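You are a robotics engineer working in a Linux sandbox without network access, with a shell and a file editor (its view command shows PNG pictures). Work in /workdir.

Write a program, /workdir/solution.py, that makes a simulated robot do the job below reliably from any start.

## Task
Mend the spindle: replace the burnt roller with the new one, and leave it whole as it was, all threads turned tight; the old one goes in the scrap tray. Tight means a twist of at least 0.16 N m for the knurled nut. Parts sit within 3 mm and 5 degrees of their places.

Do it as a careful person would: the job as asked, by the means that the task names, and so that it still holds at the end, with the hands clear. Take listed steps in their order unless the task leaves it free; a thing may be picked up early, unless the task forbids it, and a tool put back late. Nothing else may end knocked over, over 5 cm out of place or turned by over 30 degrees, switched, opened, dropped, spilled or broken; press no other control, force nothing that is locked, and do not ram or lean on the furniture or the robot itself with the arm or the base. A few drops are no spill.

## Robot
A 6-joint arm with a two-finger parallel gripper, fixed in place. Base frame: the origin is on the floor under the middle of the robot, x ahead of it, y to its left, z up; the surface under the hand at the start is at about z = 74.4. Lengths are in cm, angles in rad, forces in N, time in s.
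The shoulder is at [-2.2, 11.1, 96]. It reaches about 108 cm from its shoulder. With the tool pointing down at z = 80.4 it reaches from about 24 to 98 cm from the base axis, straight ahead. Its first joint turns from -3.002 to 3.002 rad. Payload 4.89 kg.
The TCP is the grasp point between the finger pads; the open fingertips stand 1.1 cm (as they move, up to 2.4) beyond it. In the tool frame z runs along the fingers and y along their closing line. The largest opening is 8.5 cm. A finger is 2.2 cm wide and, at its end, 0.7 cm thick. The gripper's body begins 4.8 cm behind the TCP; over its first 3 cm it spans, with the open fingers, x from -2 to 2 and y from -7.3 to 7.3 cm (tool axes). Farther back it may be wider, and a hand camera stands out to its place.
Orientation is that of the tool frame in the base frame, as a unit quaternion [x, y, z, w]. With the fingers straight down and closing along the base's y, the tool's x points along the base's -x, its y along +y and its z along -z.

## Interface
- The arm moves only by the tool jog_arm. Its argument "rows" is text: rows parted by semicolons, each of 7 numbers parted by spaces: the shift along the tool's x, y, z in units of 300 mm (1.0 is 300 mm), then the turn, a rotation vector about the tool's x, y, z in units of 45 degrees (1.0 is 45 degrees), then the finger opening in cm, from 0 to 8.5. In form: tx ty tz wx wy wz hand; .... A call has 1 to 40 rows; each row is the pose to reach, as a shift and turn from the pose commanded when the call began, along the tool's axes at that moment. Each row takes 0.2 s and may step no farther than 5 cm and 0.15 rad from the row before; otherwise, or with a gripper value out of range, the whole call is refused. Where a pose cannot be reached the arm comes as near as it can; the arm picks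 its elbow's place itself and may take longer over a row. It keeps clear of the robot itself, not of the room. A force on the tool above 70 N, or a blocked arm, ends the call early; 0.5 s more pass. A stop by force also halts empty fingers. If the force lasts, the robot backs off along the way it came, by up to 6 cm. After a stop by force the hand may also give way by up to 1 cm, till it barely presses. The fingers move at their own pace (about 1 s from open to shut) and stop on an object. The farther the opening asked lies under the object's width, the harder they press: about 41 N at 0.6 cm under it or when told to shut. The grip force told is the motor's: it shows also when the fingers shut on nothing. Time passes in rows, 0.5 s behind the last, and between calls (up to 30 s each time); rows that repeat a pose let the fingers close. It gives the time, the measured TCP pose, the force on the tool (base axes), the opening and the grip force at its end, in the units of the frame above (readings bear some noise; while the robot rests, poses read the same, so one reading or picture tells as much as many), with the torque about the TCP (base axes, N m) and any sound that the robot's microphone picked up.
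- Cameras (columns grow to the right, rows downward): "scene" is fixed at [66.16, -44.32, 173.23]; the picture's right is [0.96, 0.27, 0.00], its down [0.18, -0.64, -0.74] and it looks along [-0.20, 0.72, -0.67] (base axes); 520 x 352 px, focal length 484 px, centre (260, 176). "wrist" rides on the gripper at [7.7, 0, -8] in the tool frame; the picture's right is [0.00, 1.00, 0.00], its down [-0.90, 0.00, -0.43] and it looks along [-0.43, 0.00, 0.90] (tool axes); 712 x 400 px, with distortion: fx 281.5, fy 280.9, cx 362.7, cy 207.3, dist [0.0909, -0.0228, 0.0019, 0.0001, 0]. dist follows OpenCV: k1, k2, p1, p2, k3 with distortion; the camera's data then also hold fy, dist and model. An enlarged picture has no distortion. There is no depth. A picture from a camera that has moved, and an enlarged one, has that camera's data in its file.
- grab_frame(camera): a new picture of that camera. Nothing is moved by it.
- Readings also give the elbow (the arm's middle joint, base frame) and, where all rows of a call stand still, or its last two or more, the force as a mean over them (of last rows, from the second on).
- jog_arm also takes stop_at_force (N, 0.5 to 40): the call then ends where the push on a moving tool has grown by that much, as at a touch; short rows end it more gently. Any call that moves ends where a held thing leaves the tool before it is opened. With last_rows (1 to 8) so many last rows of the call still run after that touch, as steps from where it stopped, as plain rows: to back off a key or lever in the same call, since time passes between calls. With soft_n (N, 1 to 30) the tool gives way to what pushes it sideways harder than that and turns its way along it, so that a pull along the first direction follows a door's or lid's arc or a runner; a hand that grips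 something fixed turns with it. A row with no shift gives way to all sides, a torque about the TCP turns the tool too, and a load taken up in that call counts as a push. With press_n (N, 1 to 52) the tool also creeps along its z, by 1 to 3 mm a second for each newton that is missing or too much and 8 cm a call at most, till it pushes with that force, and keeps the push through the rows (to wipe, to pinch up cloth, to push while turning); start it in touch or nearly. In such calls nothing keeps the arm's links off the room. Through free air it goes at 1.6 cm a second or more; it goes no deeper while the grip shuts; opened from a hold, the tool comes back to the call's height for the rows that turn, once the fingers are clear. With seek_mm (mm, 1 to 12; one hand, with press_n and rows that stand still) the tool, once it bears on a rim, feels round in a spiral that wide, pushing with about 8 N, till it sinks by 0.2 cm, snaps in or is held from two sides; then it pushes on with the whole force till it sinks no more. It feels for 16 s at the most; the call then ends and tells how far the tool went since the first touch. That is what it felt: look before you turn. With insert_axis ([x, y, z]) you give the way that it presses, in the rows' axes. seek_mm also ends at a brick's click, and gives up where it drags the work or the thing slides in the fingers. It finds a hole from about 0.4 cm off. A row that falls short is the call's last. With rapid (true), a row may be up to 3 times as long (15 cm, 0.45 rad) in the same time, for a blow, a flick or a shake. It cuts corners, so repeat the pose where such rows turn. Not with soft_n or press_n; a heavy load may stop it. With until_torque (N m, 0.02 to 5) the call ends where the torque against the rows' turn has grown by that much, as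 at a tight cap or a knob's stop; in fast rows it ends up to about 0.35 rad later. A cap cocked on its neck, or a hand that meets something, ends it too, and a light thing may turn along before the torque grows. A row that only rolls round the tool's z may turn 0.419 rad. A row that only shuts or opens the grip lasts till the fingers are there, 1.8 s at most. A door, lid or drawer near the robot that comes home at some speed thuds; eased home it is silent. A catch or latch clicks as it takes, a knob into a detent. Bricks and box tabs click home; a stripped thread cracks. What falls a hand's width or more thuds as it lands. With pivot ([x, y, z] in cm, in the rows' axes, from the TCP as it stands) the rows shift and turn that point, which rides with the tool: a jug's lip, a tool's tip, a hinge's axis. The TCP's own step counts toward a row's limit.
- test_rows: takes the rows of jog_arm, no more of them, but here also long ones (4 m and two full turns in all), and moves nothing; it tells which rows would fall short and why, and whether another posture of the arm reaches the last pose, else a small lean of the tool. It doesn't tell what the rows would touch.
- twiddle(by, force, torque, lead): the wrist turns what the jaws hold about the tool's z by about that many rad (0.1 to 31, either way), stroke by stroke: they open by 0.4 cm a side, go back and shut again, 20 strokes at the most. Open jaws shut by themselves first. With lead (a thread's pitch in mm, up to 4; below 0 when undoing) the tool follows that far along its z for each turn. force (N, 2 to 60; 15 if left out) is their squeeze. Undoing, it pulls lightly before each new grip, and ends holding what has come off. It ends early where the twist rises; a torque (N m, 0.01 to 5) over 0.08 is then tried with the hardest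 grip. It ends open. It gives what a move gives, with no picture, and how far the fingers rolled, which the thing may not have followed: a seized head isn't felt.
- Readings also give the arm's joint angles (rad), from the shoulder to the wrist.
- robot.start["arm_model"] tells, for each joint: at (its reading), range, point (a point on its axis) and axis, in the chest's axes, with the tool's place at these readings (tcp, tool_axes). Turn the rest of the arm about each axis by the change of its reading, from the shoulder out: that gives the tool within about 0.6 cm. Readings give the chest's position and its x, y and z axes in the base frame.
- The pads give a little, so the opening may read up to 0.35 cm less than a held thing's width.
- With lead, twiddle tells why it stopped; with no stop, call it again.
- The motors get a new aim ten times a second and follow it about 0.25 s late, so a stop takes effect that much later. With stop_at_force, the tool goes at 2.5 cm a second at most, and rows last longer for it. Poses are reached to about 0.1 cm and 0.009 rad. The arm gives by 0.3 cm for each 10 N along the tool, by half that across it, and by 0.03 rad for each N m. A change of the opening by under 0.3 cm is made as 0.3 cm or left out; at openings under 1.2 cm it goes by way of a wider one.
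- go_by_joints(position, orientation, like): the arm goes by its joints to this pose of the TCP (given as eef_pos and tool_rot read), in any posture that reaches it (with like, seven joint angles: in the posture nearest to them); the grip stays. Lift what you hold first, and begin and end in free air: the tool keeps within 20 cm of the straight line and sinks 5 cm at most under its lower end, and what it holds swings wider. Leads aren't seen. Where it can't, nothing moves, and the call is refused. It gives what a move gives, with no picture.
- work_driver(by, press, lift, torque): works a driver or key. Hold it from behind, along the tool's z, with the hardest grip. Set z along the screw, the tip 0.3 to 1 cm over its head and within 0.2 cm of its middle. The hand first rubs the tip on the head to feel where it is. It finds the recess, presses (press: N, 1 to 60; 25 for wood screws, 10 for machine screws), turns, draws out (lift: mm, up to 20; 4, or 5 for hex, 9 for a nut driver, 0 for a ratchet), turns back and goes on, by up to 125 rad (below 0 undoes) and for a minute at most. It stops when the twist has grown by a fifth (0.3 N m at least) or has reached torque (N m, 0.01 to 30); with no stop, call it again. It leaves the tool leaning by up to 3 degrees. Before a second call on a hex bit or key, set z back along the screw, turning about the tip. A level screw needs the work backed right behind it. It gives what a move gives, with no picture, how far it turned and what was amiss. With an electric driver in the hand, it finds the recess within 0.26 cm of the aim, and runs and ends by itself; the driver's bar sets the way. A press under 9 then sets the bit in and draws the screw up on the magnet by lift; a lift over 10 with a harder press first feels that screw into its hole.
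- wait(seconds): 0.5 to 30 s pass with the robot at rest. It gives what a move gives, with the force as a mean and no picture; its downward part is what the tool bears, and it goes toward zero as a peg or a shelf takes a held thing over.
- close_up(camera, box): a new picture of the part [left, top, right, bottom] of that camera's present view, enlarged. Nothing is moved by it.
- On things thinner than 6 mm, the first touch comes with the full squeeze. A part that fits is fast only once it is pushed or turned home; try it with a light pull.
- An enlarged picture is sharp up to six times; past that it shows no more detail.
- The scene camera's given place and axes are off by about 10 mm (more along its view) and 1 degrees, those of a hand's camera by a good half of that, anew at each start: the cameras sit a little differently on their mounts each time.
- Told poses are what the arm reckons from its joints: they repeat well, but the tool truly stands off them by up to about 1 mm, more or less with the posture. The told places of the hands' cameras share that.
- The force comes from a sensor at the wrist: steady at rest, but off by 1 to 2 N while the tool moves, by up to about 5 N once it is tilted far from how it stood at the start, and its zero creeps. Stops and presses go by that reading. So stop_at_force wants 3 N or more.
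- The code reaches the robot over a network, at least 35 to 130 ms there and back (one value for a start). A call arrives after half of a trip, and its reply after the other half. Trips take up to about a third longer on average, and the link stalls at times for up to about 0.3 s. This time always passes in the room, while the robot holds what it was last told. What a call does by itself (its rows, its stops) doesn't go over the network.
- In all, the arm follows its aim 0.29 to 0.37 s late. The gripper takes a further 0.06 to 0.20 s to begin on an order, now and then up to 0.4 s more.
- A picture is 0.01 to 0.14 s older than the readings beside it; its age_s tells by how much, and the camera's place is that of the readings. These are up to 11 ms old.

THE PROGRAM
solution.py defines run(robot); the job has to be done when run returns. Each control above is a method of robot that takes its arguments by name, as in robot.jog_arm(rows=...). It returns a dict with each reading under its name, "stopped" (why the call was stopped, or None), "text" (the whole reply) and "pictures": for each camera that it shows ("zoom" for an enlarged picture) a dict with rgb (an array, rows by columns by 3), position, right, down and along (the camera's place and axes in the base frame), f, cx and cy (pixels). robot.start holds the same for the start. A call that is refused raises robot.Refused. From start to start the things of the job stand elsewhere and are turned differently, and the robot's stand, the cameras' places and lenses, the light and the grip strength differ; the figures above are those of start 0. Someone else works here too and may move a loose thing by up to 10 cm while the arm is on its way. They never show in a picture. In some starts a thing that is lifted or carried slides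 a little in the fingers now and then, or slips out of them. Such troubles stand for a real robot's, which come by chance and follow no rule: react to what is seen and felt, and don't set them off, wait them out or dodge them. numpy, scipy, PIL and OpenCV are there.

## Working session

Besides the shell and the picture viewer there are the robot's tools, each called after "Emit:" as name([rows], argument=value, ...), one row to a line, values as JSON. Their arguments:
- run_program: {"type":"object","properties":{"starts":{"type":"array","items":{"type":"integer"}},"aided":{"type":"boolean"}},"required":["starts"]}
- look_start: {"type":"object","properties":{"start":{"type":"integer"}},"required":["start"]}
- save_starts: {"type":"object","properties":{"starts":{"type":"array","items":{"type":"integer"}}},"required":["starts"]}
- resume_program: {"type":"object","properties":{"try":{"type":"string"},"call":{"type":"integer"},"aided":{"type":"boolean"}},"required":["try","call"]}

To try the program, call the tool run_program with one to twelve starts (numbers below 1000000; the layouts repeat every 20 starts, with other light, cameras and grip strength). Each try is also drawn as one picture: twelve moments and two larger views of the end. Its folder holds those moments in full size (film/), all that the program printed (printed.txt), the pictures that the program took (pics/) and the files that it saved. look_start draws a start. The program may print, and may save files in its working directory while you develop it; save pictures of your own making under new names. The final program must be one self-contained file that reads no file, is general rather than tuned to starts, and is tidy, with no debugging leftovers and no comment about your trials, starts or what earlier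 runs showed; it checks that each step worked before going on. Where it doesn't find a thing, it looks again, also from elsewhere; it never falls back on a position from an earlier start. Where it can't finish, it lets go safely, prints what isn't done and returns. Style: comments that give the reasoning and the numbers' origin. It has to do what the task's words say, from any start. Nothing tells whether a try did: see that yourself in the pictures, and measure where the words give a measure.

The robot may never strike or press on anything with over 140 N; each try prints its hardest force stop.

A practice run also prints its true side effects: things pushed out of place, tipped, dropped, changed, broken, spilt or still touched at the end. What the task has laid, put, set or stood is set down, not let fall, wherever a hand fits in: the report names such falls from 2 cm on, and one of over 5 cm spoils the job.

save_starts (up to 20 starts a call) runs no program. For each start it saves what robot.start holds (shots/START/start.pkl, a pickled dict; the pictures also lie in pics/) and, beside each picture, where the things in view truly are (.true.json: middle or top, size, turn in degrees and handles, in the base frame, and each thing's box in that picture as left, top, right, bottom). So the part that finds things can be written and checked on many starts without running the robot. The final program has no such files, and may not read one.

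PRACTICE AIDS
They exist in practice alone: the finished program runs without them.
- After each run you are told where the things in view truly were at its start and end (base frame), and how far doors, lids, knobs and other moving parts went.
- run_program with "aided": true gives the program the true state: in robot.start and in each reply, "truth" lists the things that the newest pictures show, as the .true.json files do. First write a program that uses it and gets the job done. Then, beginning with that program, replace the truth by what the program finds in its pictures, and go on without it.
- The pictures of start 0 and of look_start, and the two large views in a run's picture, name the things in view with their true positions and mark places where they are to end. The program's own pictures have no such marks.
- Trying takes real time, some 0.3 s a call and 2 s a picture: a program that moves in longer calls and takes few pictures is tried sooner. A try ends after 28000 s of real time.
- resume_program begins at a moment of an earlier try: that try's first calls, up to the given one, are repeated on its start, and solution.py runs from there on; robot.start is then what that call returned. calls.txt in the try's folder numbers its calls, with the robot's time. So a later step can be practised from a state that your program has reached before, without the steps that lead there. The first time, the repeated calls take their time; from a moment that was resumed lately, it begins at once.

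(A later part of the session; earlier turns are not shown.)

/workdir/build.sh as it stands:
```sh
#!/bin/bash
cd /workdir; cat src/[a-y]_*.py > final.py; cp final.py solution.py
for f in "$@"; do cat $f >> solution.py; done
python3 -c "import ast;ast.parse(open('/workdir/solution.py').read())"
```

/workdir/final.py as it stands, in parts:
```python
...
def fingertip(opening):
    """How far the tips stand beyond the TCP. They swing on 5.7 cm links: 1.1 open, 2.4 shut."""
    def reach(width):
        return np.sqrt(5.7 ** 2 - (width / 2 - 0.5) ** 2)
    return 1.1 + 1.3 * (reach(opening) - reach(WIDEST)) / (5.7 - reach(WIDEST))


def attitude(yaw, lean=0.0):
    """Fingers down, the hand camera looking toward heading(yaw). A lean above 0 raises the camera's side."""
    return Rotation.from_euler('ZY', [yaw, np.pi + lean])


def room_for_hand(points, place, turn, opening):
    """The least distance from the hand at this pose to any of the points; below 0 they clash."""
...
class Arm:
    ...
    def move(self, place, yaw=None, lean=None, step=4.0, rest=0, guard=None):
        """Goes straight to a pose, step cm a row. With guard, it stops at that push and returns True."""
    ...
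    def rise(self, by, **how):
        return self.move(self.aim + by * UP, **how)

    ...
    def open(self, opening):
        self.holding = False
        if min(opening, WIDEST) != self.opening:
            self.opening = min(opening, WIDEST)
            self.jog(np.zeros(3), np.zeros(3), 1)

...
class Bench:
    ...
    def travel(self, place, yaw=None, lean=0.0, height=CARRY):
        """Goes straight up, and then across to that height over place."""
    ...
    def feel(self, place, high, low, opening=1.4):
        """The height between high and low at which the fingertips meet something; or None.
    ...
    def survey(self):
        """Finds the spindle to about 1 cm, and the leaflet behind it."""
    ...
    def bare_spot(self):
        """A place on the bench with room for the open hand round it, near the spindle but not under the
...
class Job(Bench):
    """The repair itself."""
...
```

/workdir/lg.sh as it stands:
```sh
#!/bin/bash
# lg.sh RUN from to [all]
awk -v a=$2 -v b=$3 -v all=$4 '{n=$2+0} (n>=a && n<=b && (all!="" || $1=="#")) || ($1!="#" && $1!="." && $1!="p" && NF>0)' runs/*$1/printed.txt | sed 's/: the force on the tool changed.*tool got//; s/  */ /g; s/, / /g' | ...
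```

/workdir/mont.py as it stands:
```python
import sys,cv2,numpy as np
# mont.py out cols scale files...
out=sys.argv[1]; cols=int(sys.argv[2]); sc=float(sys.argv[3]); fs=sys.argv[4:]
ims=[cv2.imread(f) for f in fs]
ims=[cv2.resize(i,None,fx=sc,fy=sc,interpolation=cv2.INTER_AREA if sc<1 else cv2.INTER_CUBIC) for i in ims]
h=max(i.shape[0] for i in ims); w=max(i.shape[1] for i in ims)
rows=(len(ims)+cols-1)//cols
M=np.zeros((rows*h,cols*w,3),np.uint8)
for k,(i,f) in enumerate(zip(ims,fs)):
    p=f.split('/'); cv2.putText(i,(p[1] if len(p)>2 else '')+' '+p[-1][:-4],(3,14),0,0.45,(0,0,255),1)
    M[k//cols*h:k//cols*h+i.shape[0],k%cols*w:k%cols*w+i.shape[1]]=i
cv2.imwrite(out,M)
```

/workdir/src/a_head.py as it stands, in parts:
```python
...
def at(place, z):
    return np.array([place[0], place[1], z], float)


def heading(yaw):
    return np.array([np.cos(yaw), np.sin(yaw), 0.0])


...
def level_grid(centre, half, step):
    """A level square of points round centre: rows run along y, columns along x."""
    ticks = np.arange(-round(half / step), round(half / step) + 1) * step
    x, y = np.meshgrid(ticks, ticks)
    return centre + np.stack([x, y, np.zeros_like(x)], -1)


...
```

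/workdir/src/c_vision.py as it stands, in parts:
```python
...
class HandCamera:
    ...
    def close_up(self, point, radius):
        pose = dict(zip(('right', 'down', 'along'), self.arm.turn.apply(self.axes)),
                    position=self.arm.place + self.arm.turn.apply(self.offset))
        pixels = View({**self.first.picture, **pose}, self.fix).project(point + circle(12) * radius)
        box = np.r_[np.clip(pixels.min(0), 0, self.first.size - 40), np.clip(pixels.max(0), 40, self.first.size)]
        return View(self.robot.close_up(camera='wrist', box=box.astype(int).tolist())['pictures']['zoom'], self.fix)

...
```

View /workdir/runs/010_start120/film.png

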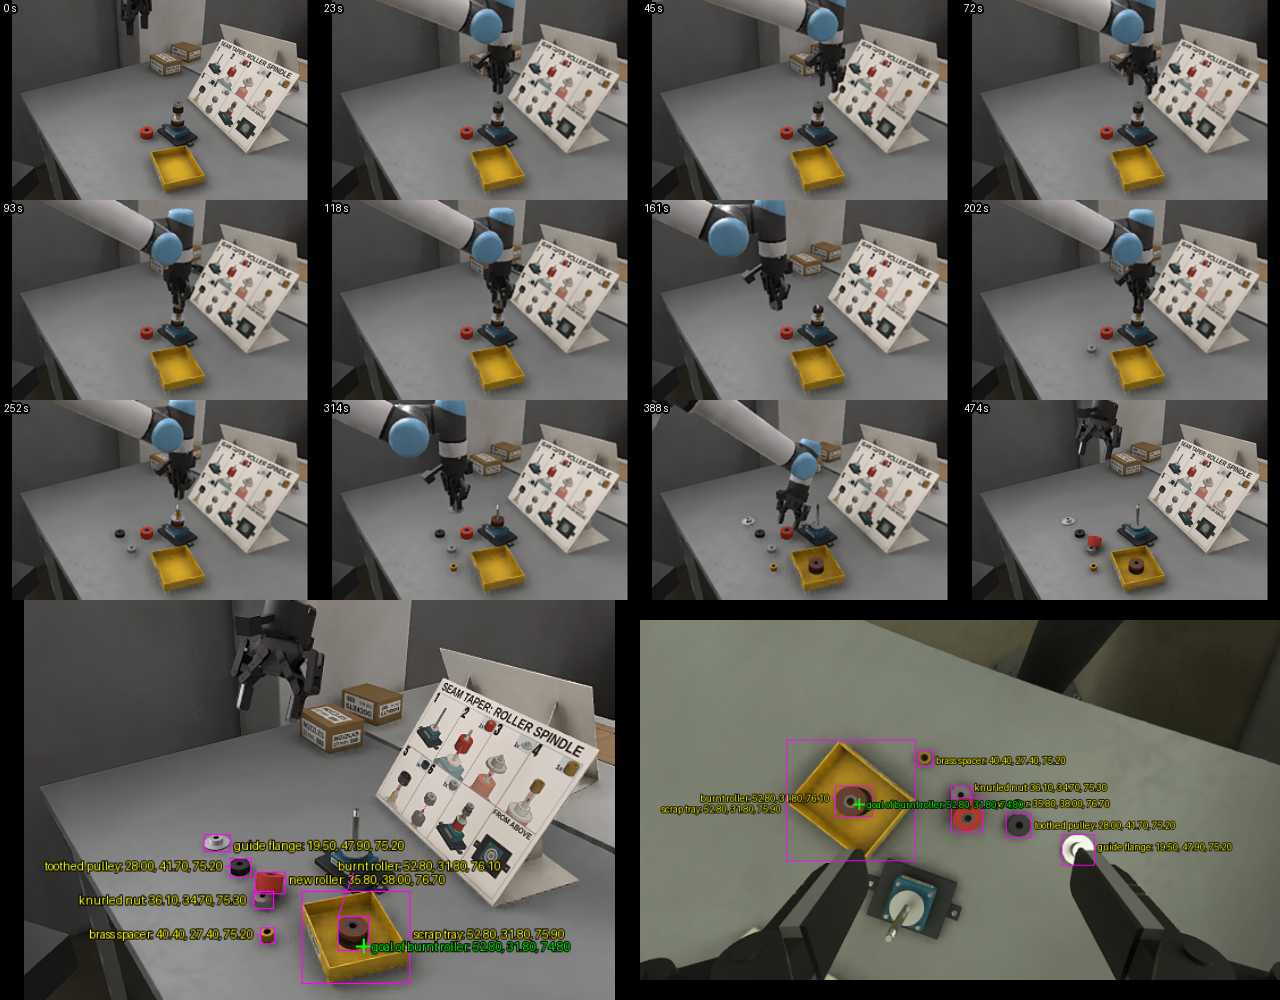

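Emit:
run_program(starts=[121,122,123,124], aided=true)

```text
start 121: the program ran to its end; ended at 792 s after 445 calls; force stops 0; side effects: none; picture: runs/011_start121/film.png
truly, at the start (base frame, cm): new roller middle [34.4, 65.2, 76.2], turned -133.0 degrees; guide flange middle [33.4, 56.1, 83.0], turned -31.0 degrees; brass spacer middle [33.4, 56.1, 84.5], turned -31.0 degrees; toothed pulley middle [33.4, 56.1, 86.1], turned -31.0 degrees; knurled nut middle [33.4, 56.1, 87.7], turned -31.0 degrees; burnt roller middle [33.4, 56.1, 80.9], turned -31.0 degrees; scrap tray top [39.8, 37.7, 75.2], turned -9.0 degrees; scrap tray middle [39.8, 37.7, 76.5], turned -9.0 degrees
truly, at the end (base frame, cm): new roller middle [33.4, 56.1, 80.9], turned -127.0 degrees; guide flange middle [33.4, 56.1, 83.0], turned -31.0 degrees; brass spacer middle [33.4, 56.2, 84.5], turned -99.0 degrees; toothed pulley middle [33.4, 56.2, 86.1], turned -32.0 degrees; knurled nut middle [33.4, 56.1, 87.7], turned -103.0 degrees; burnt roller middle [39.9, 37.8, 76.5], turned -8.0 degrees; scrap tray top [39.8, 37.7, 75.2], turned -9.0 degrees; scrap tray middle [39.8, 37.7, 76.5], turned -9.0 degrees; leaflet middle [48.9, 74.4, 88.1], turned -33.0 degrees
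k -> {burnt roller[39.98 37.71 77.87]}
#  444 find -> [39.98 37.71 77.87] TRUE [39.9, 37.8, 76.5] [75.2, 77.9] 0
The spindle is mended, its nut is tight, and the burnt roller is in the scrap tray.
   . 445 791.7 [40.04, 37.78, 107.86] q6 -0.463 F [1.3, 0.1, -0.4] T [0.01, 0.22, -0.01] w 8.53 0.0
# STATE (74.85 0.95 [33.41 56.11 74.85] 1.03 ([43.82 66.64 74.85] 1.00) ([39.87 37.71 77.85] 1.41 7.14 7.77) 88.11)
                                                                                                                                                                                                                                                                                                                                                                                                                                                                                                                                                                                                                                                                                                                                                                                                                                                                                                                                                                                                                                                                                                                                                                                                                                                                                                                                                                                                                                                                                                                                                                                                                                                                                                                                                                                                                                                                                                                                                                                                                                                                   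             
SUMMARY calls 445 t 791.7 todo 0 twist (0.37 0.21) scatter 0.016 after_drop:brass@278

start 122: the program ran to its end; ended at 504 s after 299 calls; force stops 0; side effects: none; picture: runs/011_start122/film.png
truly, at the start (base frame, cm): new roller middle [52.0, 67.4, 76.0], turned 112.0 degrees; guide flange middle [53.2, 58.0, 83.0], turned -32.0 degrees; brass spacer middle [53.2, 58.0, 84.5], turned -32.0 degrees; toothed pulley middle [53.2, 58.0, 86.1], turned -32.0 degrees; knurled nut middle [53.2, 58.0, 87.7], turned -32.0 degrees; burnt roller middle [53.2, 58.0, 80.8], turned -32.0 degrees; scrap tray top [70.8, 49.2, 75.0], turned -57.0 degrees
truly, at the end (base frame, cm): new roller middle [52.0, 67.4, 76.0], turned 112.0 degrees; toothed pulley middle [35.6, 48.6, 75.4], turned -36.0 degrees; knurled nut middle [44.1, 43.1, 75.5], turned -84.0 degrees; burnt roller middle [71.7, 50.4, 76.4], turned -50.0 degrees; scrap tray top [70.8, 49.2, 75.0], turned -57.0 degrees; leaflet middle [64.5, 83.5, 87.9], turned -41.0 degrees; scrap tray middle [70.8, 49.2, 76.2], turned -57.0 degrees
 F [0.9, -0.8, -0.5] T [0.07, 0.07, -0.08] w 6.24 0.1 out of reach, approached as far as the arm can: row 3 (row 3: joint 3 at its end (1 is at the shoulder); short by 1.9 cm and 0.0 rad)
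# STATE (74.67 0.97 [53.15 57.98 74.67] 1.01 ([57.94 76.72 74.67] 0.85) ([70.76 49.28 77.67] 0.57 6.94 8.04) 88.13)
                                                                                                                                                                                                                                                                                                                                                                                                                                                                                                                                                                                                                                                                                                                                                                                                                                                                                                                                                                                                                                                                                                                                                                                                                                                                                                                                                                                                                                                                                                                                                                                                                                                                                                                                                                                                                                                                                                                                                                                                                                                                                
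SUMMARY calls 299 t 503.7 todo 4 twist 0 scatter 0.016 no-set_down:burnt@214 no-set_down:burnt@221 no-grip:new@240 no-grip:new@251 no-grip:new@262 no-grip:new@273 no-grip:new@284 no-grip:new@295

start 123: the program ran to its end; ended at 738 s after 428 calls; force stops 0; side effects: none; picture: runs/011_start123/film.png
truly, at the start (base frame, cm): new roller middle [38.9, 39.6, 75.8], turned 160.0 degrees; guide flange middle [60.7, 41.9, 82.7], turned -41.0 degrees; brass spacer middle [60.7, 41.9, 84.3], turned -41.0 degrees; toothed pulley middle [60.7, 41.9, 85.8], turned -41.0 degrees; knurled nut middle [60.7, 41.9, 87.5], turned 84.0 degrees; burnt roller middle [60.7, 41.9, 80.6], turned -41.0 degrees; scrap tray top [82.0, 27.4, 74.7], turned -67.0 degrees
truly, at the end (base frame, cm): new roller middle [60.7, 41.9, 80.6], turned 164.0 degrees; guide flange middle [60.8, 41.9, 82.7], turned -41.0 degrees; brass spacer middle [60.8, 41.9, 84.3], turned -41.0 degrees; toothed pulley middle [60.7, 41.9, 85.8], turned -41.0 degrees; knurled nut middle [60.7, 41.9, 87.5], turned 70.0 degrees; burnt roller middle [83.2, 28.4, 76.1], turned -58.0 degrees; scrap tray top [82.0, 27.4, 74.7], turned -67.0 degrees; scrap tray middle [82.0, 27.4, 75.9], turned -67.0 degrees
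r[83.13 28.39 77.47]}
#  427 find -> [83.13 28.39 77.47] TRUE [83.2, 28.4, 76.1] [74.7, 77.4] 0
The spindle is mended, its nut is tight, and the burnt roller is in the scrap tray.
   . 428 738.0 [83.12, 28.51, 107.42] q6 -0.67 F [0.2, -0.3, -0.6] T [0.03, 0.04, -0.02] w 8.53 0.0
# STATE (74.42 0.96 [60.71 41.93 74.42] 0.86 ([67.43 60.44 74.42] 0.72) ([81.88 27.33 77.42] 0.40 6.12 7.30) 87.87)
                                                                                                                                                                                                                                                                                                                                                                                                                                                                                                                                                                                                                                                                                                                                                                                                                                                                                                                                                                                                                                                                                                                                                                                                                                                                                                                                                                                                                                                                                                                                                                                                                                                                                                                                                                                                                                                                                                                                                                                                                                                                                
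SUMMARY calls 428 t 738.0 todo 0 twist (0.26 0.21) scatter 0.021 no-set_down:burnt@208 no-grip:new@227

start 124: the program ran to its end; ended at 786 s after 428 calls; force stops 0; side effects: none; picture: runs/011_start124/film.png
truly, at the start (base frame, cm): new roller middle [58.0, 37.9, 76.0], turned -73.0 degrees; guide flange middle [59.7, 48.1, 83.2], turned -44.0 degrees; toothed pulley middle [59.7, 48.1, 86.4], turned -44.0 degrees; knurled nut middle [59.7, 48.1, 88.3], turned -138.0 degrees; burnt roller middle [59.7, 48.1, 81.0], turned -44.0 degrees; scrap tray top [66.3, 25.7, 75.0], turned -35.0 degrees; scrap tray middle [66.3, 25.7, 76.3], turned -35.0 degrees
truly, at the end (base frame, cm): new roller middle [59.7, 48.1, 81.0], turned -67.0 degrees; guide flange middle [59.7, 48.1, 83.2], turned -45.0 degrees; brass spacer middle [59.7, 48.1, 84.8], turned -45.0 degrees; toothed pulley middle [59.7, 48.1, 86.4], turned -67.0 degrees; knurled nut middle [59.7, 48.1, 88.2], turned -102.0 degrees; burnt roller middle [66.2, 25.7, 76.4], turned -42.0 degrees; scrap tray top [66.3, 25.7, 75.0], turned -35.0 degrees; scrap tray middle [66.3, 25.7, 76.3], turned -35.0 degrees; leaflet middle [81.9, 58.3, 87.9], turned -56.0 degrees
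er[66.27 25.77 77.83]}
#  427 find -> [66.27 25.77 77.83] TRUE [66.2, 25.7, 76.4] [75.0, 77.8] 0
The spindle is mended, its nut is tight, and the burnt roller is in the scrap tray.
   . 428 785.8 [66.24, 25.82, 107.66] q6 -0.661 F [-0.9, -0.6, -0.3] T [0.09, -0.14, -0.01] w 8.52 0.1
# STATE (74.69 1.00 [59.72 48.06 74.69] 0.85 ([73.92 53.37 74.69] 0.59) ([66.3  25.75 77.69] 0.96 6.31 7.95) 88.60)
                                                                                                                                                                                                                                                                                                                                                                                                                                                                                                                                                                                                                                                                                                                                                                                                                                                                                                                                                                                                                                                                                                                                                                                                                                                                                                                                                                                                                                                                                                                                                                                                                                                                                                                                                                                                                                                                                                                                                                                                                                                                                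
SUMMARY calls 428 t 785.8 todo 0 twist (0.27 0.21) scatter 0.015 no-fit:new@224 no-sight:tooth@317
```

```bash
cd /workdir; ls runs/011_start121; nproc
```

```text
calls.txt
data.pkl
film
film.png
pics
printed.txt
solution.py
2
```

```bash
cd /workdir && ./lg.sh 011_start121 385 430 all | cut -c1-170; grep -h 'out of reach' runs/011_*/printed.txt | cut -c1-250 | head -8; ./lg.sh 011_start121 276 290; ./lg.sh 011_start124 210 226; grep -h 'check_hold ->' runs/011_*/printed.txt
```

```text
 . 385 723.5 [33.44 56.13 89.61] q6 -1.004 F [1.0 0.0 -0.1] T [0.01 0.15 0.0] w 4.2 0.1
 . 386 724.5 [33.44 56.13 89.61] q6 -1.004 F [0.8 0.1 -0.2] T [0.0 0.11 0.0] w 4.2 0.1
 . 387 725.7 [33.44 56.13 89.61] q6 -1.004 F [0.9 0.1 -0.1] T [-0.02 0.13 -0.01] w 4.2 0.1
# 387 steady_twist -> -0.00
 . 388 726.6 [33.44 56.14 89.62] q6 -0.995 F [0.6 -0.1 0.0] T [0.03 0.08 -0.01] w 4.2 0.2
 . 389 729.1 [33.41 56.13 89.62] q6 -0.995 F [0.4 0.1 0.0] T [-0.02 0.07 -0.02] w 3.08 31.7
 . 390 730.1 [33.41 56.13 89.62] q6 -0.974 F [0.6 0.0 -0.5] T [0.02 0.09 0.2] w 3.08 32.3
 . 391 731.1 [33.41 56.14 89.62] q6 -0.944 F [0.8 0.5 -0.2] T [-0.07 0.11 0.25] w 3.08 31.9
# 391 steady_twist ()
 . 392 732.1 [33.41 56.14 89.62] q6 -0.942 F [1.0 0.4 -0.1] T [-0.07 0.16 0.22] w 3.08 31.6
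 . 393 733.1 [33.41 56.14 89.62] q6 -0.942 F [0.8 0.3 -0.3] T [-0.05 0.14 0.19] w 3.08 32.2
 . 394 734.1 [33.41 56.14 89.62] q6 -0.942 F [0.9 0.6 -0.2] T [-0.08 0.16 0.2] w 3.08 31.2
 . 395 735.1 [33.41 56.14 89.62] q6 -0.941 F [0.8 0.3 -0.3] T [-0.03 0.15 0.17] w 3.08 32.0
# 395 steady_twist -> 0.20
 . 396 736.1 [33.41 56.14 89.62] q6 -0.913 F [1.0 -0.1 0.1] T [0.01 0.14 0.24] w 3.08 31.7
 . 397 737.1 [33.41 56.14 89.62] q6 -0.885 F [1.1 0.3 0.0] T [-0.04 0.15 0.28] w 3.08 32.0
# 397 steady_twist ()
 . 398 738.1 [33.41 56.14 89.62] q6 -0.885 F [0.9 0.1 -0.2] T [-0.02 0.12 0.23] w 3.08 32.0
 . 399 739.0 [33.41 56.14 89.62] q6 -0.883 F [0.9 0.1 0.0] T [-0.02 0.11 0.21] w 3.08 31.4
 . 400 740.0 [33.41 56.14 89.62] q6 -0.883 F [1.2 0.3 0.0] T [-0.05 0.14 0.22] w 3.08 31.9
 . 401 741.0 [33.41 56.14 89.62] q6 -0.883 F [1.0 0.1 -0.2] T [-0.01 0.14 0.18] w 3.08 31.7
# 401 steady_twist -> 0.21
 . 402 742.0 [33.41 56.14 89.61] q6 -0.855 F [1.0 -0.2 -0.2] T [0.0 0.14 0.28] w 3.08 31.9
# 402 steady_twist ()
 . 403 743.0 [33.41 56.14 89.61] q6 -0.853 F [0.8 -0.2 -0.4] T [0.0 0.11 0.24] w 3.08 31.5
 . 404 744.0 [33.41 56.14 89.61] q6 -0.853 F [1.0 0.2 -0.5] T [-0.04 0.12 0.26] w 3.08 31.3
 . 405 744.9 [33.41 56.14 89.61] q6 -0.853 F [1.3 -0.1 -0.4] T [-0.01 0.19 0.2] w 3.08 32.4
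 . 406 745.9 [33.41 56.14 89.62] q6 -0.852 F [1.2 -0.1 -0.3] T [0.0 0.16 0.22] w 3.08 31.5
# 406 steady_twist -> 0.23
 . 407 747.1 [33.41 56.15 89.61] q6 -0.824 F [1.0 0.4 -0.2] T [-0.09 0.21 0.26] w 3.04 31.8
# 407 steady_twist ()
 . 408 748.1 [33.41 56.15 89.61] q6 -0.824 F [1.2 0.2 -0.6] T [-0.06 0.17 0.23] w 3.04 31.3
 . 409 749.1 [33.41 56.15 89.61] q6 -0.822 F [1.1 0.3 -0.4] T [-0.07 0.12 0.19] w 3.04 31.5
 . 410 750.0 [33.41 56.15 89.61] q6 -0.822 F [1.3 0.1 -0.5] T [-0.05 0.17 0.19] w 3.04 31.2
 . 411 751.0 [33.4 56.15 89.61] q6 -0.822 F [1.4 0.1 -0.4] T [-0.05 0.18 0.16] w 3.04 31.4
# 411 steady_twist -> 0.19
 . 412 752.0 [33.4 56.15 89.61] q6 -0.796 F [1.0 0.0 -0.2] T [-0.01 0.13 0.29] w 3.04 32.2
# 412 steady_twist ()
 . 413 753.0 [33.4 56.15 89.61] q6 -0.794 F [1.1 -0.1 0.0] T [0.01 0.15 0.23] w 3.04 31.6
 . 414 754.0 [33.4 56.15 89.61] q6 -0.794 F [1.1 0.0 -0.3] T [-0.02 0.14 0.26] w 3.04 31.5
 . 415 755.0 [33.4 56.15 89.61] q6 -0.794 F [1.1 0.0 -0.1] T [0.0 0.15 0.19] w 3.04 31.8
 . 416 756.0 [33.4 56.15 89.61] q6 -0.792 F [1.0 0.0 0.0] T [-0.01 0.13 0.17] w 3.04 31.9
# 416 steady_twist -> 0.21
 . 417 757.0 [33.4 56.15 89.61] q6 -0.766 F [1.0 -0.5 -0.1] T [0.04 0.16 0.28] w 3.04 32.0
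# 417 steady_twist ()
 . 418 758.0 [33.41 56.15 89.61] q6 -0.766 F [1.0 -0.1 -0.2] T [0.0 0.14 0.27] w 3.04 31.8
 . 419 759.0 [33.41 56.15 89.61] q6 -0.764 F [1.2 -0.1 0.0] T [0.02 0.19 0.21] w 3.04 31.7
 . 420 760.0 [33.41 56.15 89.61] q6 -0.764 F [0.9 -0.1 -0.1] T [0.02 0.15 0.23] w 3.04 31.3
 . 421 761.0 [33.41 56.15 89.61] q6 -0.764 F [0.9 -0.3 -0.1] T [0.05 0.14 0.18] w 3.04 31.9
# 421 steady_twist -> 0.22
 . 422 761.9 [33.41 56.15 89.61] q6 -0.735 F [1.4 -0.1 -0.3] T [0.02 0.2 0.28] w 3.04 31.4
# 422 steady_twist ()
 . 423 763.0 [33.41 56.15 89.61] q6 -0.733 F [1.4 -0.1 -0.1] T [0.01 0.2 0.25] w 3.04 32.0
 . 424 763.9 [33.41 56.15 89.61] q6 -0.731 F [1.5 -0.2 -0.2] T [0.03 0.22 0.24] w 3.04 31.0
 . 425 764.9 [33.41 56.15 89.61] q6 -0.731 F [1.2 0.1 -0.4] T [-0.01 0.18 0.18] w 3.04 32.0
 . 426 765.9 [33.41 56.15 89.61] q6 -0.731 F [1.4 0.0 -0.1] T [0.0 0.22 0.19] w 3.04 31.4
# 426 steady_twist -> 0.21
 . 427 766.9 [33.41 56.15 89.61] q6 -0.707 F [1.0 0.1 -0.3] T [0.0 0.14 0.4] w 3.04 31.7
# 427 steady_twist ()
 . 428 767.9 [33.41 56.15 89.61] q6 -0.707 F [1.2 0.1 -0.3] T [0.02 0.17 0.38] w 3.04 32.0
 . 429 768.9 [33.41 56.15 89.61] q6 -0.705 F [1.1 0.1 -0.1] T [0.0 0.15 0.35] w 3.04 32.0
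 . 430 769.9 [33.41 56.15 89.61] q6 -0.705 F [1.1 0.0 -0.4] T [0.02 0.16 0.38] w 3.04 31.7
The spindle is mended its nut is tight and the burnt roller is in the scrap tray.
SUMMARY calls 445 t 791.7 todo 0 twist (0.37 0.21) scatter 0.016 after_drop:brass@278
   . 214 375.8 [70.69, 49.22, 101.18] q6 -0.309 F [1.1, -1.0, -0.8] T [0.13, 0.13, -0.05] w 4.84 38.8 out of reach, approached as far as the arm can: row 3 (row 3: joint 3 at its end (1 is at the shoulder); short by 1.4 cm and 0.07 rad)
   . 215 378.1 [72.78, 51.73, 87.62] q6 -0.26 F [0.1, -0.6, -0.3] T [0.08, -0.04, 0.0] w 4.84 38.8 out of reach, approached as far as the arm can: row 8 (row 8: joint 3 at its end (1 is at the shoulder); short by 1.0 cm and 0.017 rad)
   . 218 385.8 [71.84, 50.68, 93.87] q6 -0.265 F [1.2, -1.5, -0.7] T [0.2, 0.15, -0.08] w 4.84 39.0 out of reach, approached as far as the arm can: row 5 (row 5: joint 3 at its end (1 is at the shoulder); short by 3.0 cm and 0.0 rad)
   . 222 391.9 [72.29, 51.08, 84.76] q6 -0.206 F [0.5, -1.1, -0.4] T [0.15, 0.05, -0.03] w 4.84 38.7 out of reach, approached as far as the arm can: row 6 (row 6: joint 3 at its end (1 is at the shoulder); short by 0.9 cm and 0.017 rad)
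   . 225 399.6 [71.59, 50.37, 90.16] q6 -0.209 F [0.6, -1.2, -0.6] T [0.17, 0.07, -0.07] w 4.84 38.9 out of reach, approached as far as the arm can: row 4 (row 4: joint 3 at its end (1 is at the shoulder); short by 1.0 cm and 0.0 rad)
   . 229 405.8 [71.92, 50.62, 82.71] q6 -0.166 F [0.0, -0.9, -0.3] T [0.12, -0.04, -0.05] w 4.84 38.9 out of reach, approached as far as the arm can: row 6 (row 6: joint 3 at its end (1 is at the shoulder); short by 1.9 cm and 0.017 rad)
   . 233 414.1 [71.41, 50.05, 87.28] q6 -0.169 F [0.9, -1.5, -0.4] T [0.2, 0.12, -0.08] w 6.33 0.0 out of reach, approached as far as the arm can: row 4 (row 4: joint 3 at its end (1 is at the shoulder); short by 1.9 cm and 0.0 rad)
   . 244 429.2 [52.2, 68.1, 81.7] q6 -0.25 F [0.9, -1.0, 0.0] T [0.13, 0.05, -0.07] w 6.33 0.0 out of reach, approached as far as the arm can: row 2 (row 2: joint 3 at its end (1 is at the shoulder); short by 1.0 cm and 0.0 rad)
# 276 sight -> [ 7.13 51.27 76.38] TRUE [7.1 51.3 75.6] [74.8 76.4] 0
# 276 fit ()
# 278 after_drop (brass spacer)
# 280 on_shaft (brass spacer)
# 280 feel ([33.41 56.11 74.85] 90.56 84.92)
# 285 pick (brass spacer)
# 285 find (brass spacer)
# 288 take_stock ()
# 289 take_stock -> {toothed pulley[15.94 46.01 76.38] burnt roller[39.88 37.74 77.87] knurled nut[24.58 41.33 76.57] brass spacer[16.3 53.09 76.38]}
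# 289 find -> [16.3 53.09 76.38] TRUE [16.3 53.1 75.6] [74.8 76.4] 0
# 289 roomiest (brass spacer [16.3 53.09 76.38] (0.00 0.00))
# 289 roomiest -> (1.02 0.00)
The spindle is mended its nut is tight and the burnt roller is in the scrap tray.
SUMMARY calls 445 t 791.7 todo 0 twist (0.37 0.21) scatter 0.016 after_drop:brass@278
# 212 set_down -> True
# 212 put_on (new roller)
# 212 pick (new roller)
# 212 find (new roller)
# 215 take_stock ()
# 216 take_stock -> {knurled nut[48.04 34.74 76.49] burnt roller[66.21 25.83 77.83] new roller[58. 37.98 77.48] toothed pulley[40.6 41.34 76.29] guide flange[32.56 47.94 76.29]}
# 216 find -> [58. 37.98 77.48] TRUE [58.0 37.9 76.0] [74.7 77.4] 0
# 216 roomiest (new roller [58. 37.98 77.48] (0.44 0.00))
# 216 roomiest -> (0.83 0.00)
# 218 sight (new roller [58. 37.98 77.48] 1.50)
# 219 sight -> [58.05 37.89 77.48] TRUE [58.0 37.9 76.0] [74.7 77.4] 0
# 219 grip (new roller [58.05 37.89 77.48] 0.83 0.00)
# 223 grip -> True hang [-0.03 0. -0.17]
# 223 sight (new roller [58.05 37.89 77.48] 0.80)
# 224 sight -> [58.03 37.89 77.48] TRUE [58.0 37.9 76.0] [74.6 77.5] 0
# 224 fit ()
# 224 fit -> False
# 224 put_aside ()
# 224 bare_spot ()
The spindle is mended its nut is tight and the burnt roller is in the scrap tray.
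SUMMARY calls 428 t 785.8 todo 0 twist (0.27 0.21) scatter 0.015 no-fit:new@224 no-sight:tooth@317
#   226 check_hold -> True TRUE [33.4, 56.2, 91.2] [89.9, 92.6] 0 hang [ 0.72 -0.02  0.6 ]
#   254 check_hold -> True TRUE [33.4, 56.2, 90.7] [89.9, 91.5] 1 hang [ 0.01 -0.01  1.52]
#   301 check_hold -> True TRUE [33.4, 56.2, 90.7] [89.9, 91.4] 0 hang [ 0.07 -0.05  1.14]
#   326 check_hold -> True TRUE [33.4, 56.1, 90.7] [89.9, 91.5] 0 hang [-0.01  0.02  1.01]
#   351 check_hold -> True TRUE [33.4, 56.2, 90.8] [89.9, 91.6] 0 hang [-0.01 -0.01  0.98]
#   246 check_hold -> True TRUE [60.7, 42.0, 91.2] [89.9, 92.6] 0 hang [0.8  0.02 0.6 ]
#   274 check_hold -> True TRUE [60.7, 41.9, 90.4] [89.6, 91.2] 0 hang [0.01 0.02 1.47]
#   300 check_hold -> True TRUE [60.7, 41.9, 90.4] [89.7, 91.2] 0 hang [-0.    0.01  1.16]
#   325 check_hold -> True TRUE [60.7, 41.9, 90.4] [89.7, 91.2] 1 hang [-0.08  0.02  1.07]
#   352 check_hold -> True TRUE [60.7, 41.9, 90.6] [89.7, 91.4] 0 hang [-0.04  0.02  0.92]
#   248 check_hold -> True TRUE [59.7, 48.1, 91.7] [90.3, 93.1] 0 hang [0.77 0.02 0.47]
#   276 check_hold -> True TRUE [59.8, 48.0, 91.2] [90.4, 92.0] 0 hang [0.05 0.03 1.39]
#   302 check_hold -> True TRUE [59.7, 48.0, 91.2] [90.4, 92.0] 0 hang [0.04 0.   1.05]
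#   333 check_hold -> True TRUE [59.7, 48.1, 91.1] [90.3, 92.0] 0 hang [-0.   -0.01  1.01]
#   358 check_hold -> True TRUE [59.7, 48.1, 91.3] [90.4, 92.2] 0 hang [0.01 0.   0.85]
```

```bash
cd /workdir && cat > e7.py <<'E'

def run(robot):
    np.set_printoptions(precision=2, suppress=True, linewidth=250)
    j=Job(robot); a=j.arm; j.survey(); spot=j.bare_spot(); j.z=j.feel(spot,j.z+3.5,j.z-3.5); print(spot,j.z)
    az=np.arctan2(spot[1],spot[0]); j.travel(spot); a.open(3.0)
    def test(place,yaw,lean):
        row=np.r_[a.aim_turn.inv().apply(place-a.aim)/30,(a.aim_turn.inv()*attitude(yaw,lean)).as_rotvec()/(np.pi/4),3]
        r=robot.test_rows(rows=' '.join('%.4f'%v for v in row)); return r
    print(test(at(spot,78),az,0.44)); print(test(at(90*heading(az),78),az,0.44)); print(test(at(30*heading(az),78),az+3,1.1))
    for d in (-2.2,-1.57,-1,0,1,1.57,2.2):
        print(d,[test(at(spot,77),az+d,l)['text'][:90] for l in (-0.6,1.2)])
    for d,lean in ((1.4,-0.6),(1.4,-0.75),(1.4,-0.9),(1.4,1.1),(1.4,1.25),(1.4,1.4),(-1.7,1.1),(-1.7,1.25),(-1.7,1.4),(0,1.1),(0,1.25)):
        try:
            j.travel(spot,az+d,lean); a.move(at(spot,j.z+8)); a.move(at(spot,j.z),step=0.25,guard=4)
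            g=level_grid(at(spot,j.z),35,0.5).reshape(-1,3)
            print(d,lean,'tcp h %.2f'%(a.place[2]-j.z),'tip corner %.2f'%(a.place[2]-j.z-fingertip(3)*np.cos(lean)-1.1*abs(np.sin(lean))),'model %.2f'%room_for_hand(g,a.place,a.turn,3),a.joints)
            robot.close_up(camera='scene',box=[100,60,400,300]); a.rise(3)
        except Unfinished as e: print(d,lean,e)
    print(' '*2000)
E
./build.sh e7.py
```

```text
(no output)
```

Emit:
run_program(starts=[120], aided=true)

```text
start 120: the program ran to its end; ended at 148 s after 94 calls; force stops 1, the hardest at 100 N; side effects: none; picture: runs/012_start120/film.png
truly, at the start (base frame, cm): new roller middle [37.4, 44.9, 75.7], turned 1.0 degrees; guide flange middle [47.7, 49.3, 82.5], turned -33.0 degrees; brass spacer middle [47.7, 49.3, 84.0], turned -33.0 degrees; toothed pulley middle [47.7, 49.3, 85.5], turned -33.0 degrees; knurled nut middle [47.7, 49.3, 87.4], turned -117.0 degrees; burnt roller middle [47.7, 49.3, 80.4], turned -33.0 degrees; scrap tray top [52.8, 31.8, 74.8], turned -53.0 degrees; scrap tray middle [52.8, 31.8, 75.9], turned -53.0 degrees
truly, at the end (base frame, cm): new roller middle [37.4, 44.9, 75.7], turned 1.0 degrees; guide flange middle [47.7, 49.3, 82.5], turned -33.0 degrees; brass spacer middle [47.7, 49.3, 84.0], turned -33.0 degrees; toothed pulley middle [47.7, 49.3, 85.5], turned -33.0 degrees; knurled nut middle [47.7, 49.3, 87.4], turned -112.0 degrees; burnt roller middle [47.7, 49.3, 80.4], turned -33.0 degrees; scrap tray top [52.8, 31.8, 74.8], turned -53.0 degrees; scrap tray middle [52.8, 31.8, 75.9], turned -53.0 degrees; leaflet middle [65.3, 69.3, 87.7], turned -47.0 degrees
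0.59, 0.0, 2.197, 1.986, 0.705, 0.639]
-1.7 1.25 tcp h 2.56 tip corner 0.78 model 0.77 [0.063, 0.648, 0.0, 2.136, 1.768, 0.651, 0.456]
-1.7 1.4 tcp h 3.78 tip corner 2.30 model 0.67 [0.047, 0.705, 0.0, 2.065, 1.501, 0.613, 0.251]
0 1.1 the arm was stopped: stopped in row 4: the force on the tool passed its limit at 100 N (the readings are from after the stop); the commanded pose is now the measured one
0 1.25 tcp h 8.56 tip corner 6.78 model 6.44 [0.621, 0.777, 0.0, 1.422, 1.129, 1.684, -0.08]
```

```bash
cd /workdir && cut -c1-700 runs/012*/printed.txt | grep -v '^ *$'; python3 mont.py v/a.png 4 0.8 runs/012*/pics/*zoom*.png
```

```text
[35.98 34.64 74.4 ] 74.40324230365374
{'stopped': None, 'text': 'every row is in reach', 'every row is in reach': '', 'truth': [{'name': 'new roller', 'centre': [37.4, 44.9, 75.7], 'size': [4.7, 4.7, 2.6], 'yaw': 1.0, 'tilt': 0, 'foot_top_z': [74.4, 77.1]}, {'name': 'guide flange', 'centre': [47.7, 49.3, 82.5], 'size': [5.1, 5.1, 1.5], 'yaw': -33.0, 'tilt': 0, 'foot_top_z': [81.8, 83.3]}, {'name': 'brass spacer', 'centre': [47.7, 49.3, 84.0], 'size': [2.1, 2.1, 1.5], 'yaw': -33.0, 'tilt': 0, 'foot_top_z': [83.3, 84.8]}, {'name': 'toothed pulley', 'centre': [47.7, 49.3, 85.5], 'size': [3.6, 3.6, 1.5], 'yaw': -33.0, 'tilt': 0, 'foot_top_z': [84.8, 86.3]}, {'name': 'knurled nut', 'centre': [47.7, 49.3, 87.4], 'size': [3.1, 3.1, 1.7
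{'stopped': None, 'text': 'would fall short: row 1 (row 1: joint 3 at its end (1 is at the shoulder); short by 4.1 cm and 0.052 rad; no clear posture reaches the last pose from here; it does with the tool turned by [0.367, -0.384, 0.0] rad about the base axes)', 'would fall short': 'row 1 (row 1: joint 3 at its end (1 is at the shoulder); short by 4.1 cm and 0.052 rad; no clear posture reaches the last pose from here; it does with the tool turned by [0.367, -0.384, 0.0] rad about the base axes)', 'truth': [{'name': 'new roller', 'centre': [37.4, 44.9, 75.7], 'size': [4.7, 4.7, 2.6], 'yaw': 1.0, 'tilt': 0, 'foot_top_z': [74.4, 77.1]}, {'name': 'guide flange', 'centre': [47.7, 49.3, 82.5], 'si
{'stopped': None, 'text': "would fall short: row 1 (row 1: the arm would meet the robot's body; short by 10.5 cm and 1.152 rad; no clear posture reaches the last pose from here; it does with the tool turned by [-0.192, -0.14, -0.471] rad about the base axes)", 'would fall short': "row 1 (row 1: the arm would meet the robot's body; short by 10.5 cm and 1.152 rad; no clear posture reaches the last pose from here; it does with the tool turned by [-0.192, -0.14, -0.471] rad about the base axes)", 'truth': [{'name': 'new roller', 'centre': [37.4, 44.9, 75.7], 'size': [4.7, 4.7, 2.6], 'yaw': 1.0, 'tilt': 0, 'foot_top_z': [74.4, 77.1]}, {'name': 'guide flange', 'centre': [47.7, 49.3, 82.5], 'size':
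-2.2 ['every row is in reach', 'every row is in reach']
-1.57 ['every row is in reach', 'every row is in reach']
-1 ['every row is in reach', 'every row is in reach']
0 ['every row is in reach', 'every row is in reach']
1 ['every row is in reach', 'every row is in reach']
1.57 ['every row is in reach', 'every row is in reach']
2.2 ['every row is in reach', 'every row is in reach']
1.4 -0.6 tcp h 2.54 tip corner 0.00 model 0.01 [0.248, 0.405, 0.0, 2.323, 2.499, 1.009, -1.984]
1.4 -0.75 tcp h 2.45 tip corner 0.00 model -0.50 [0.185, 0.445, 0.0, 2.313, 2.402, 0.895, -2.107]
1.4 -0.9 tcp h 2.32 tip corner 0.01 model -1.87 [0.133, 0.496, 0.0, 2.286, 2.272, 0.794, -2.248]
1.4 1.1 tcp h 2.04 tip corner 0.00 model 0.01 [0.998, 0.71, 0.0, 1.946, 1.995, 2.531, -0.817]
1.4 1.25 tcp h 2.39 tip corner 0.61 model 0.59 [1.021, 0.768, 0.0, 1.869, 1.745, 2.611, -0.613]
1.4 1.4 tcp h 3.77 tip corner 2.29 model 0.67 [1.037, 0.819, 0.0, 1.777, 1.408, 2.67, -0.347]
-1.7 1.1 tcp h 2.05 tip corner 0.01 model 0.04 [0.089, 0.59, 0.0, 2.197, 1.986, 0.705, 0.639]
-1.7 1.25 tcp h 2.56 tip corner 0.78 model 0.77 [0.063, 0.648, 0.0, 2.136, 1.768, 0.651, 0.456]
-1.7 1.4 tcp h 3.78 tip corner 2.30 model 0.67 [0.047, 0.705, 0.0, 2.065, 1.501, 0.613, 0.251]
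0 1.1 the arm was stopped: stopped in row 4: the force on the tool passed its limit at 100 N (the readings are from after the stop); the commanded pose is now the measured one
0 1.25 tcp h 8.56 tip corner 6.78 model 6.44 [0.621, 0.777, 0.0, 1.422, 1.129, 1.684, -0.08]
```

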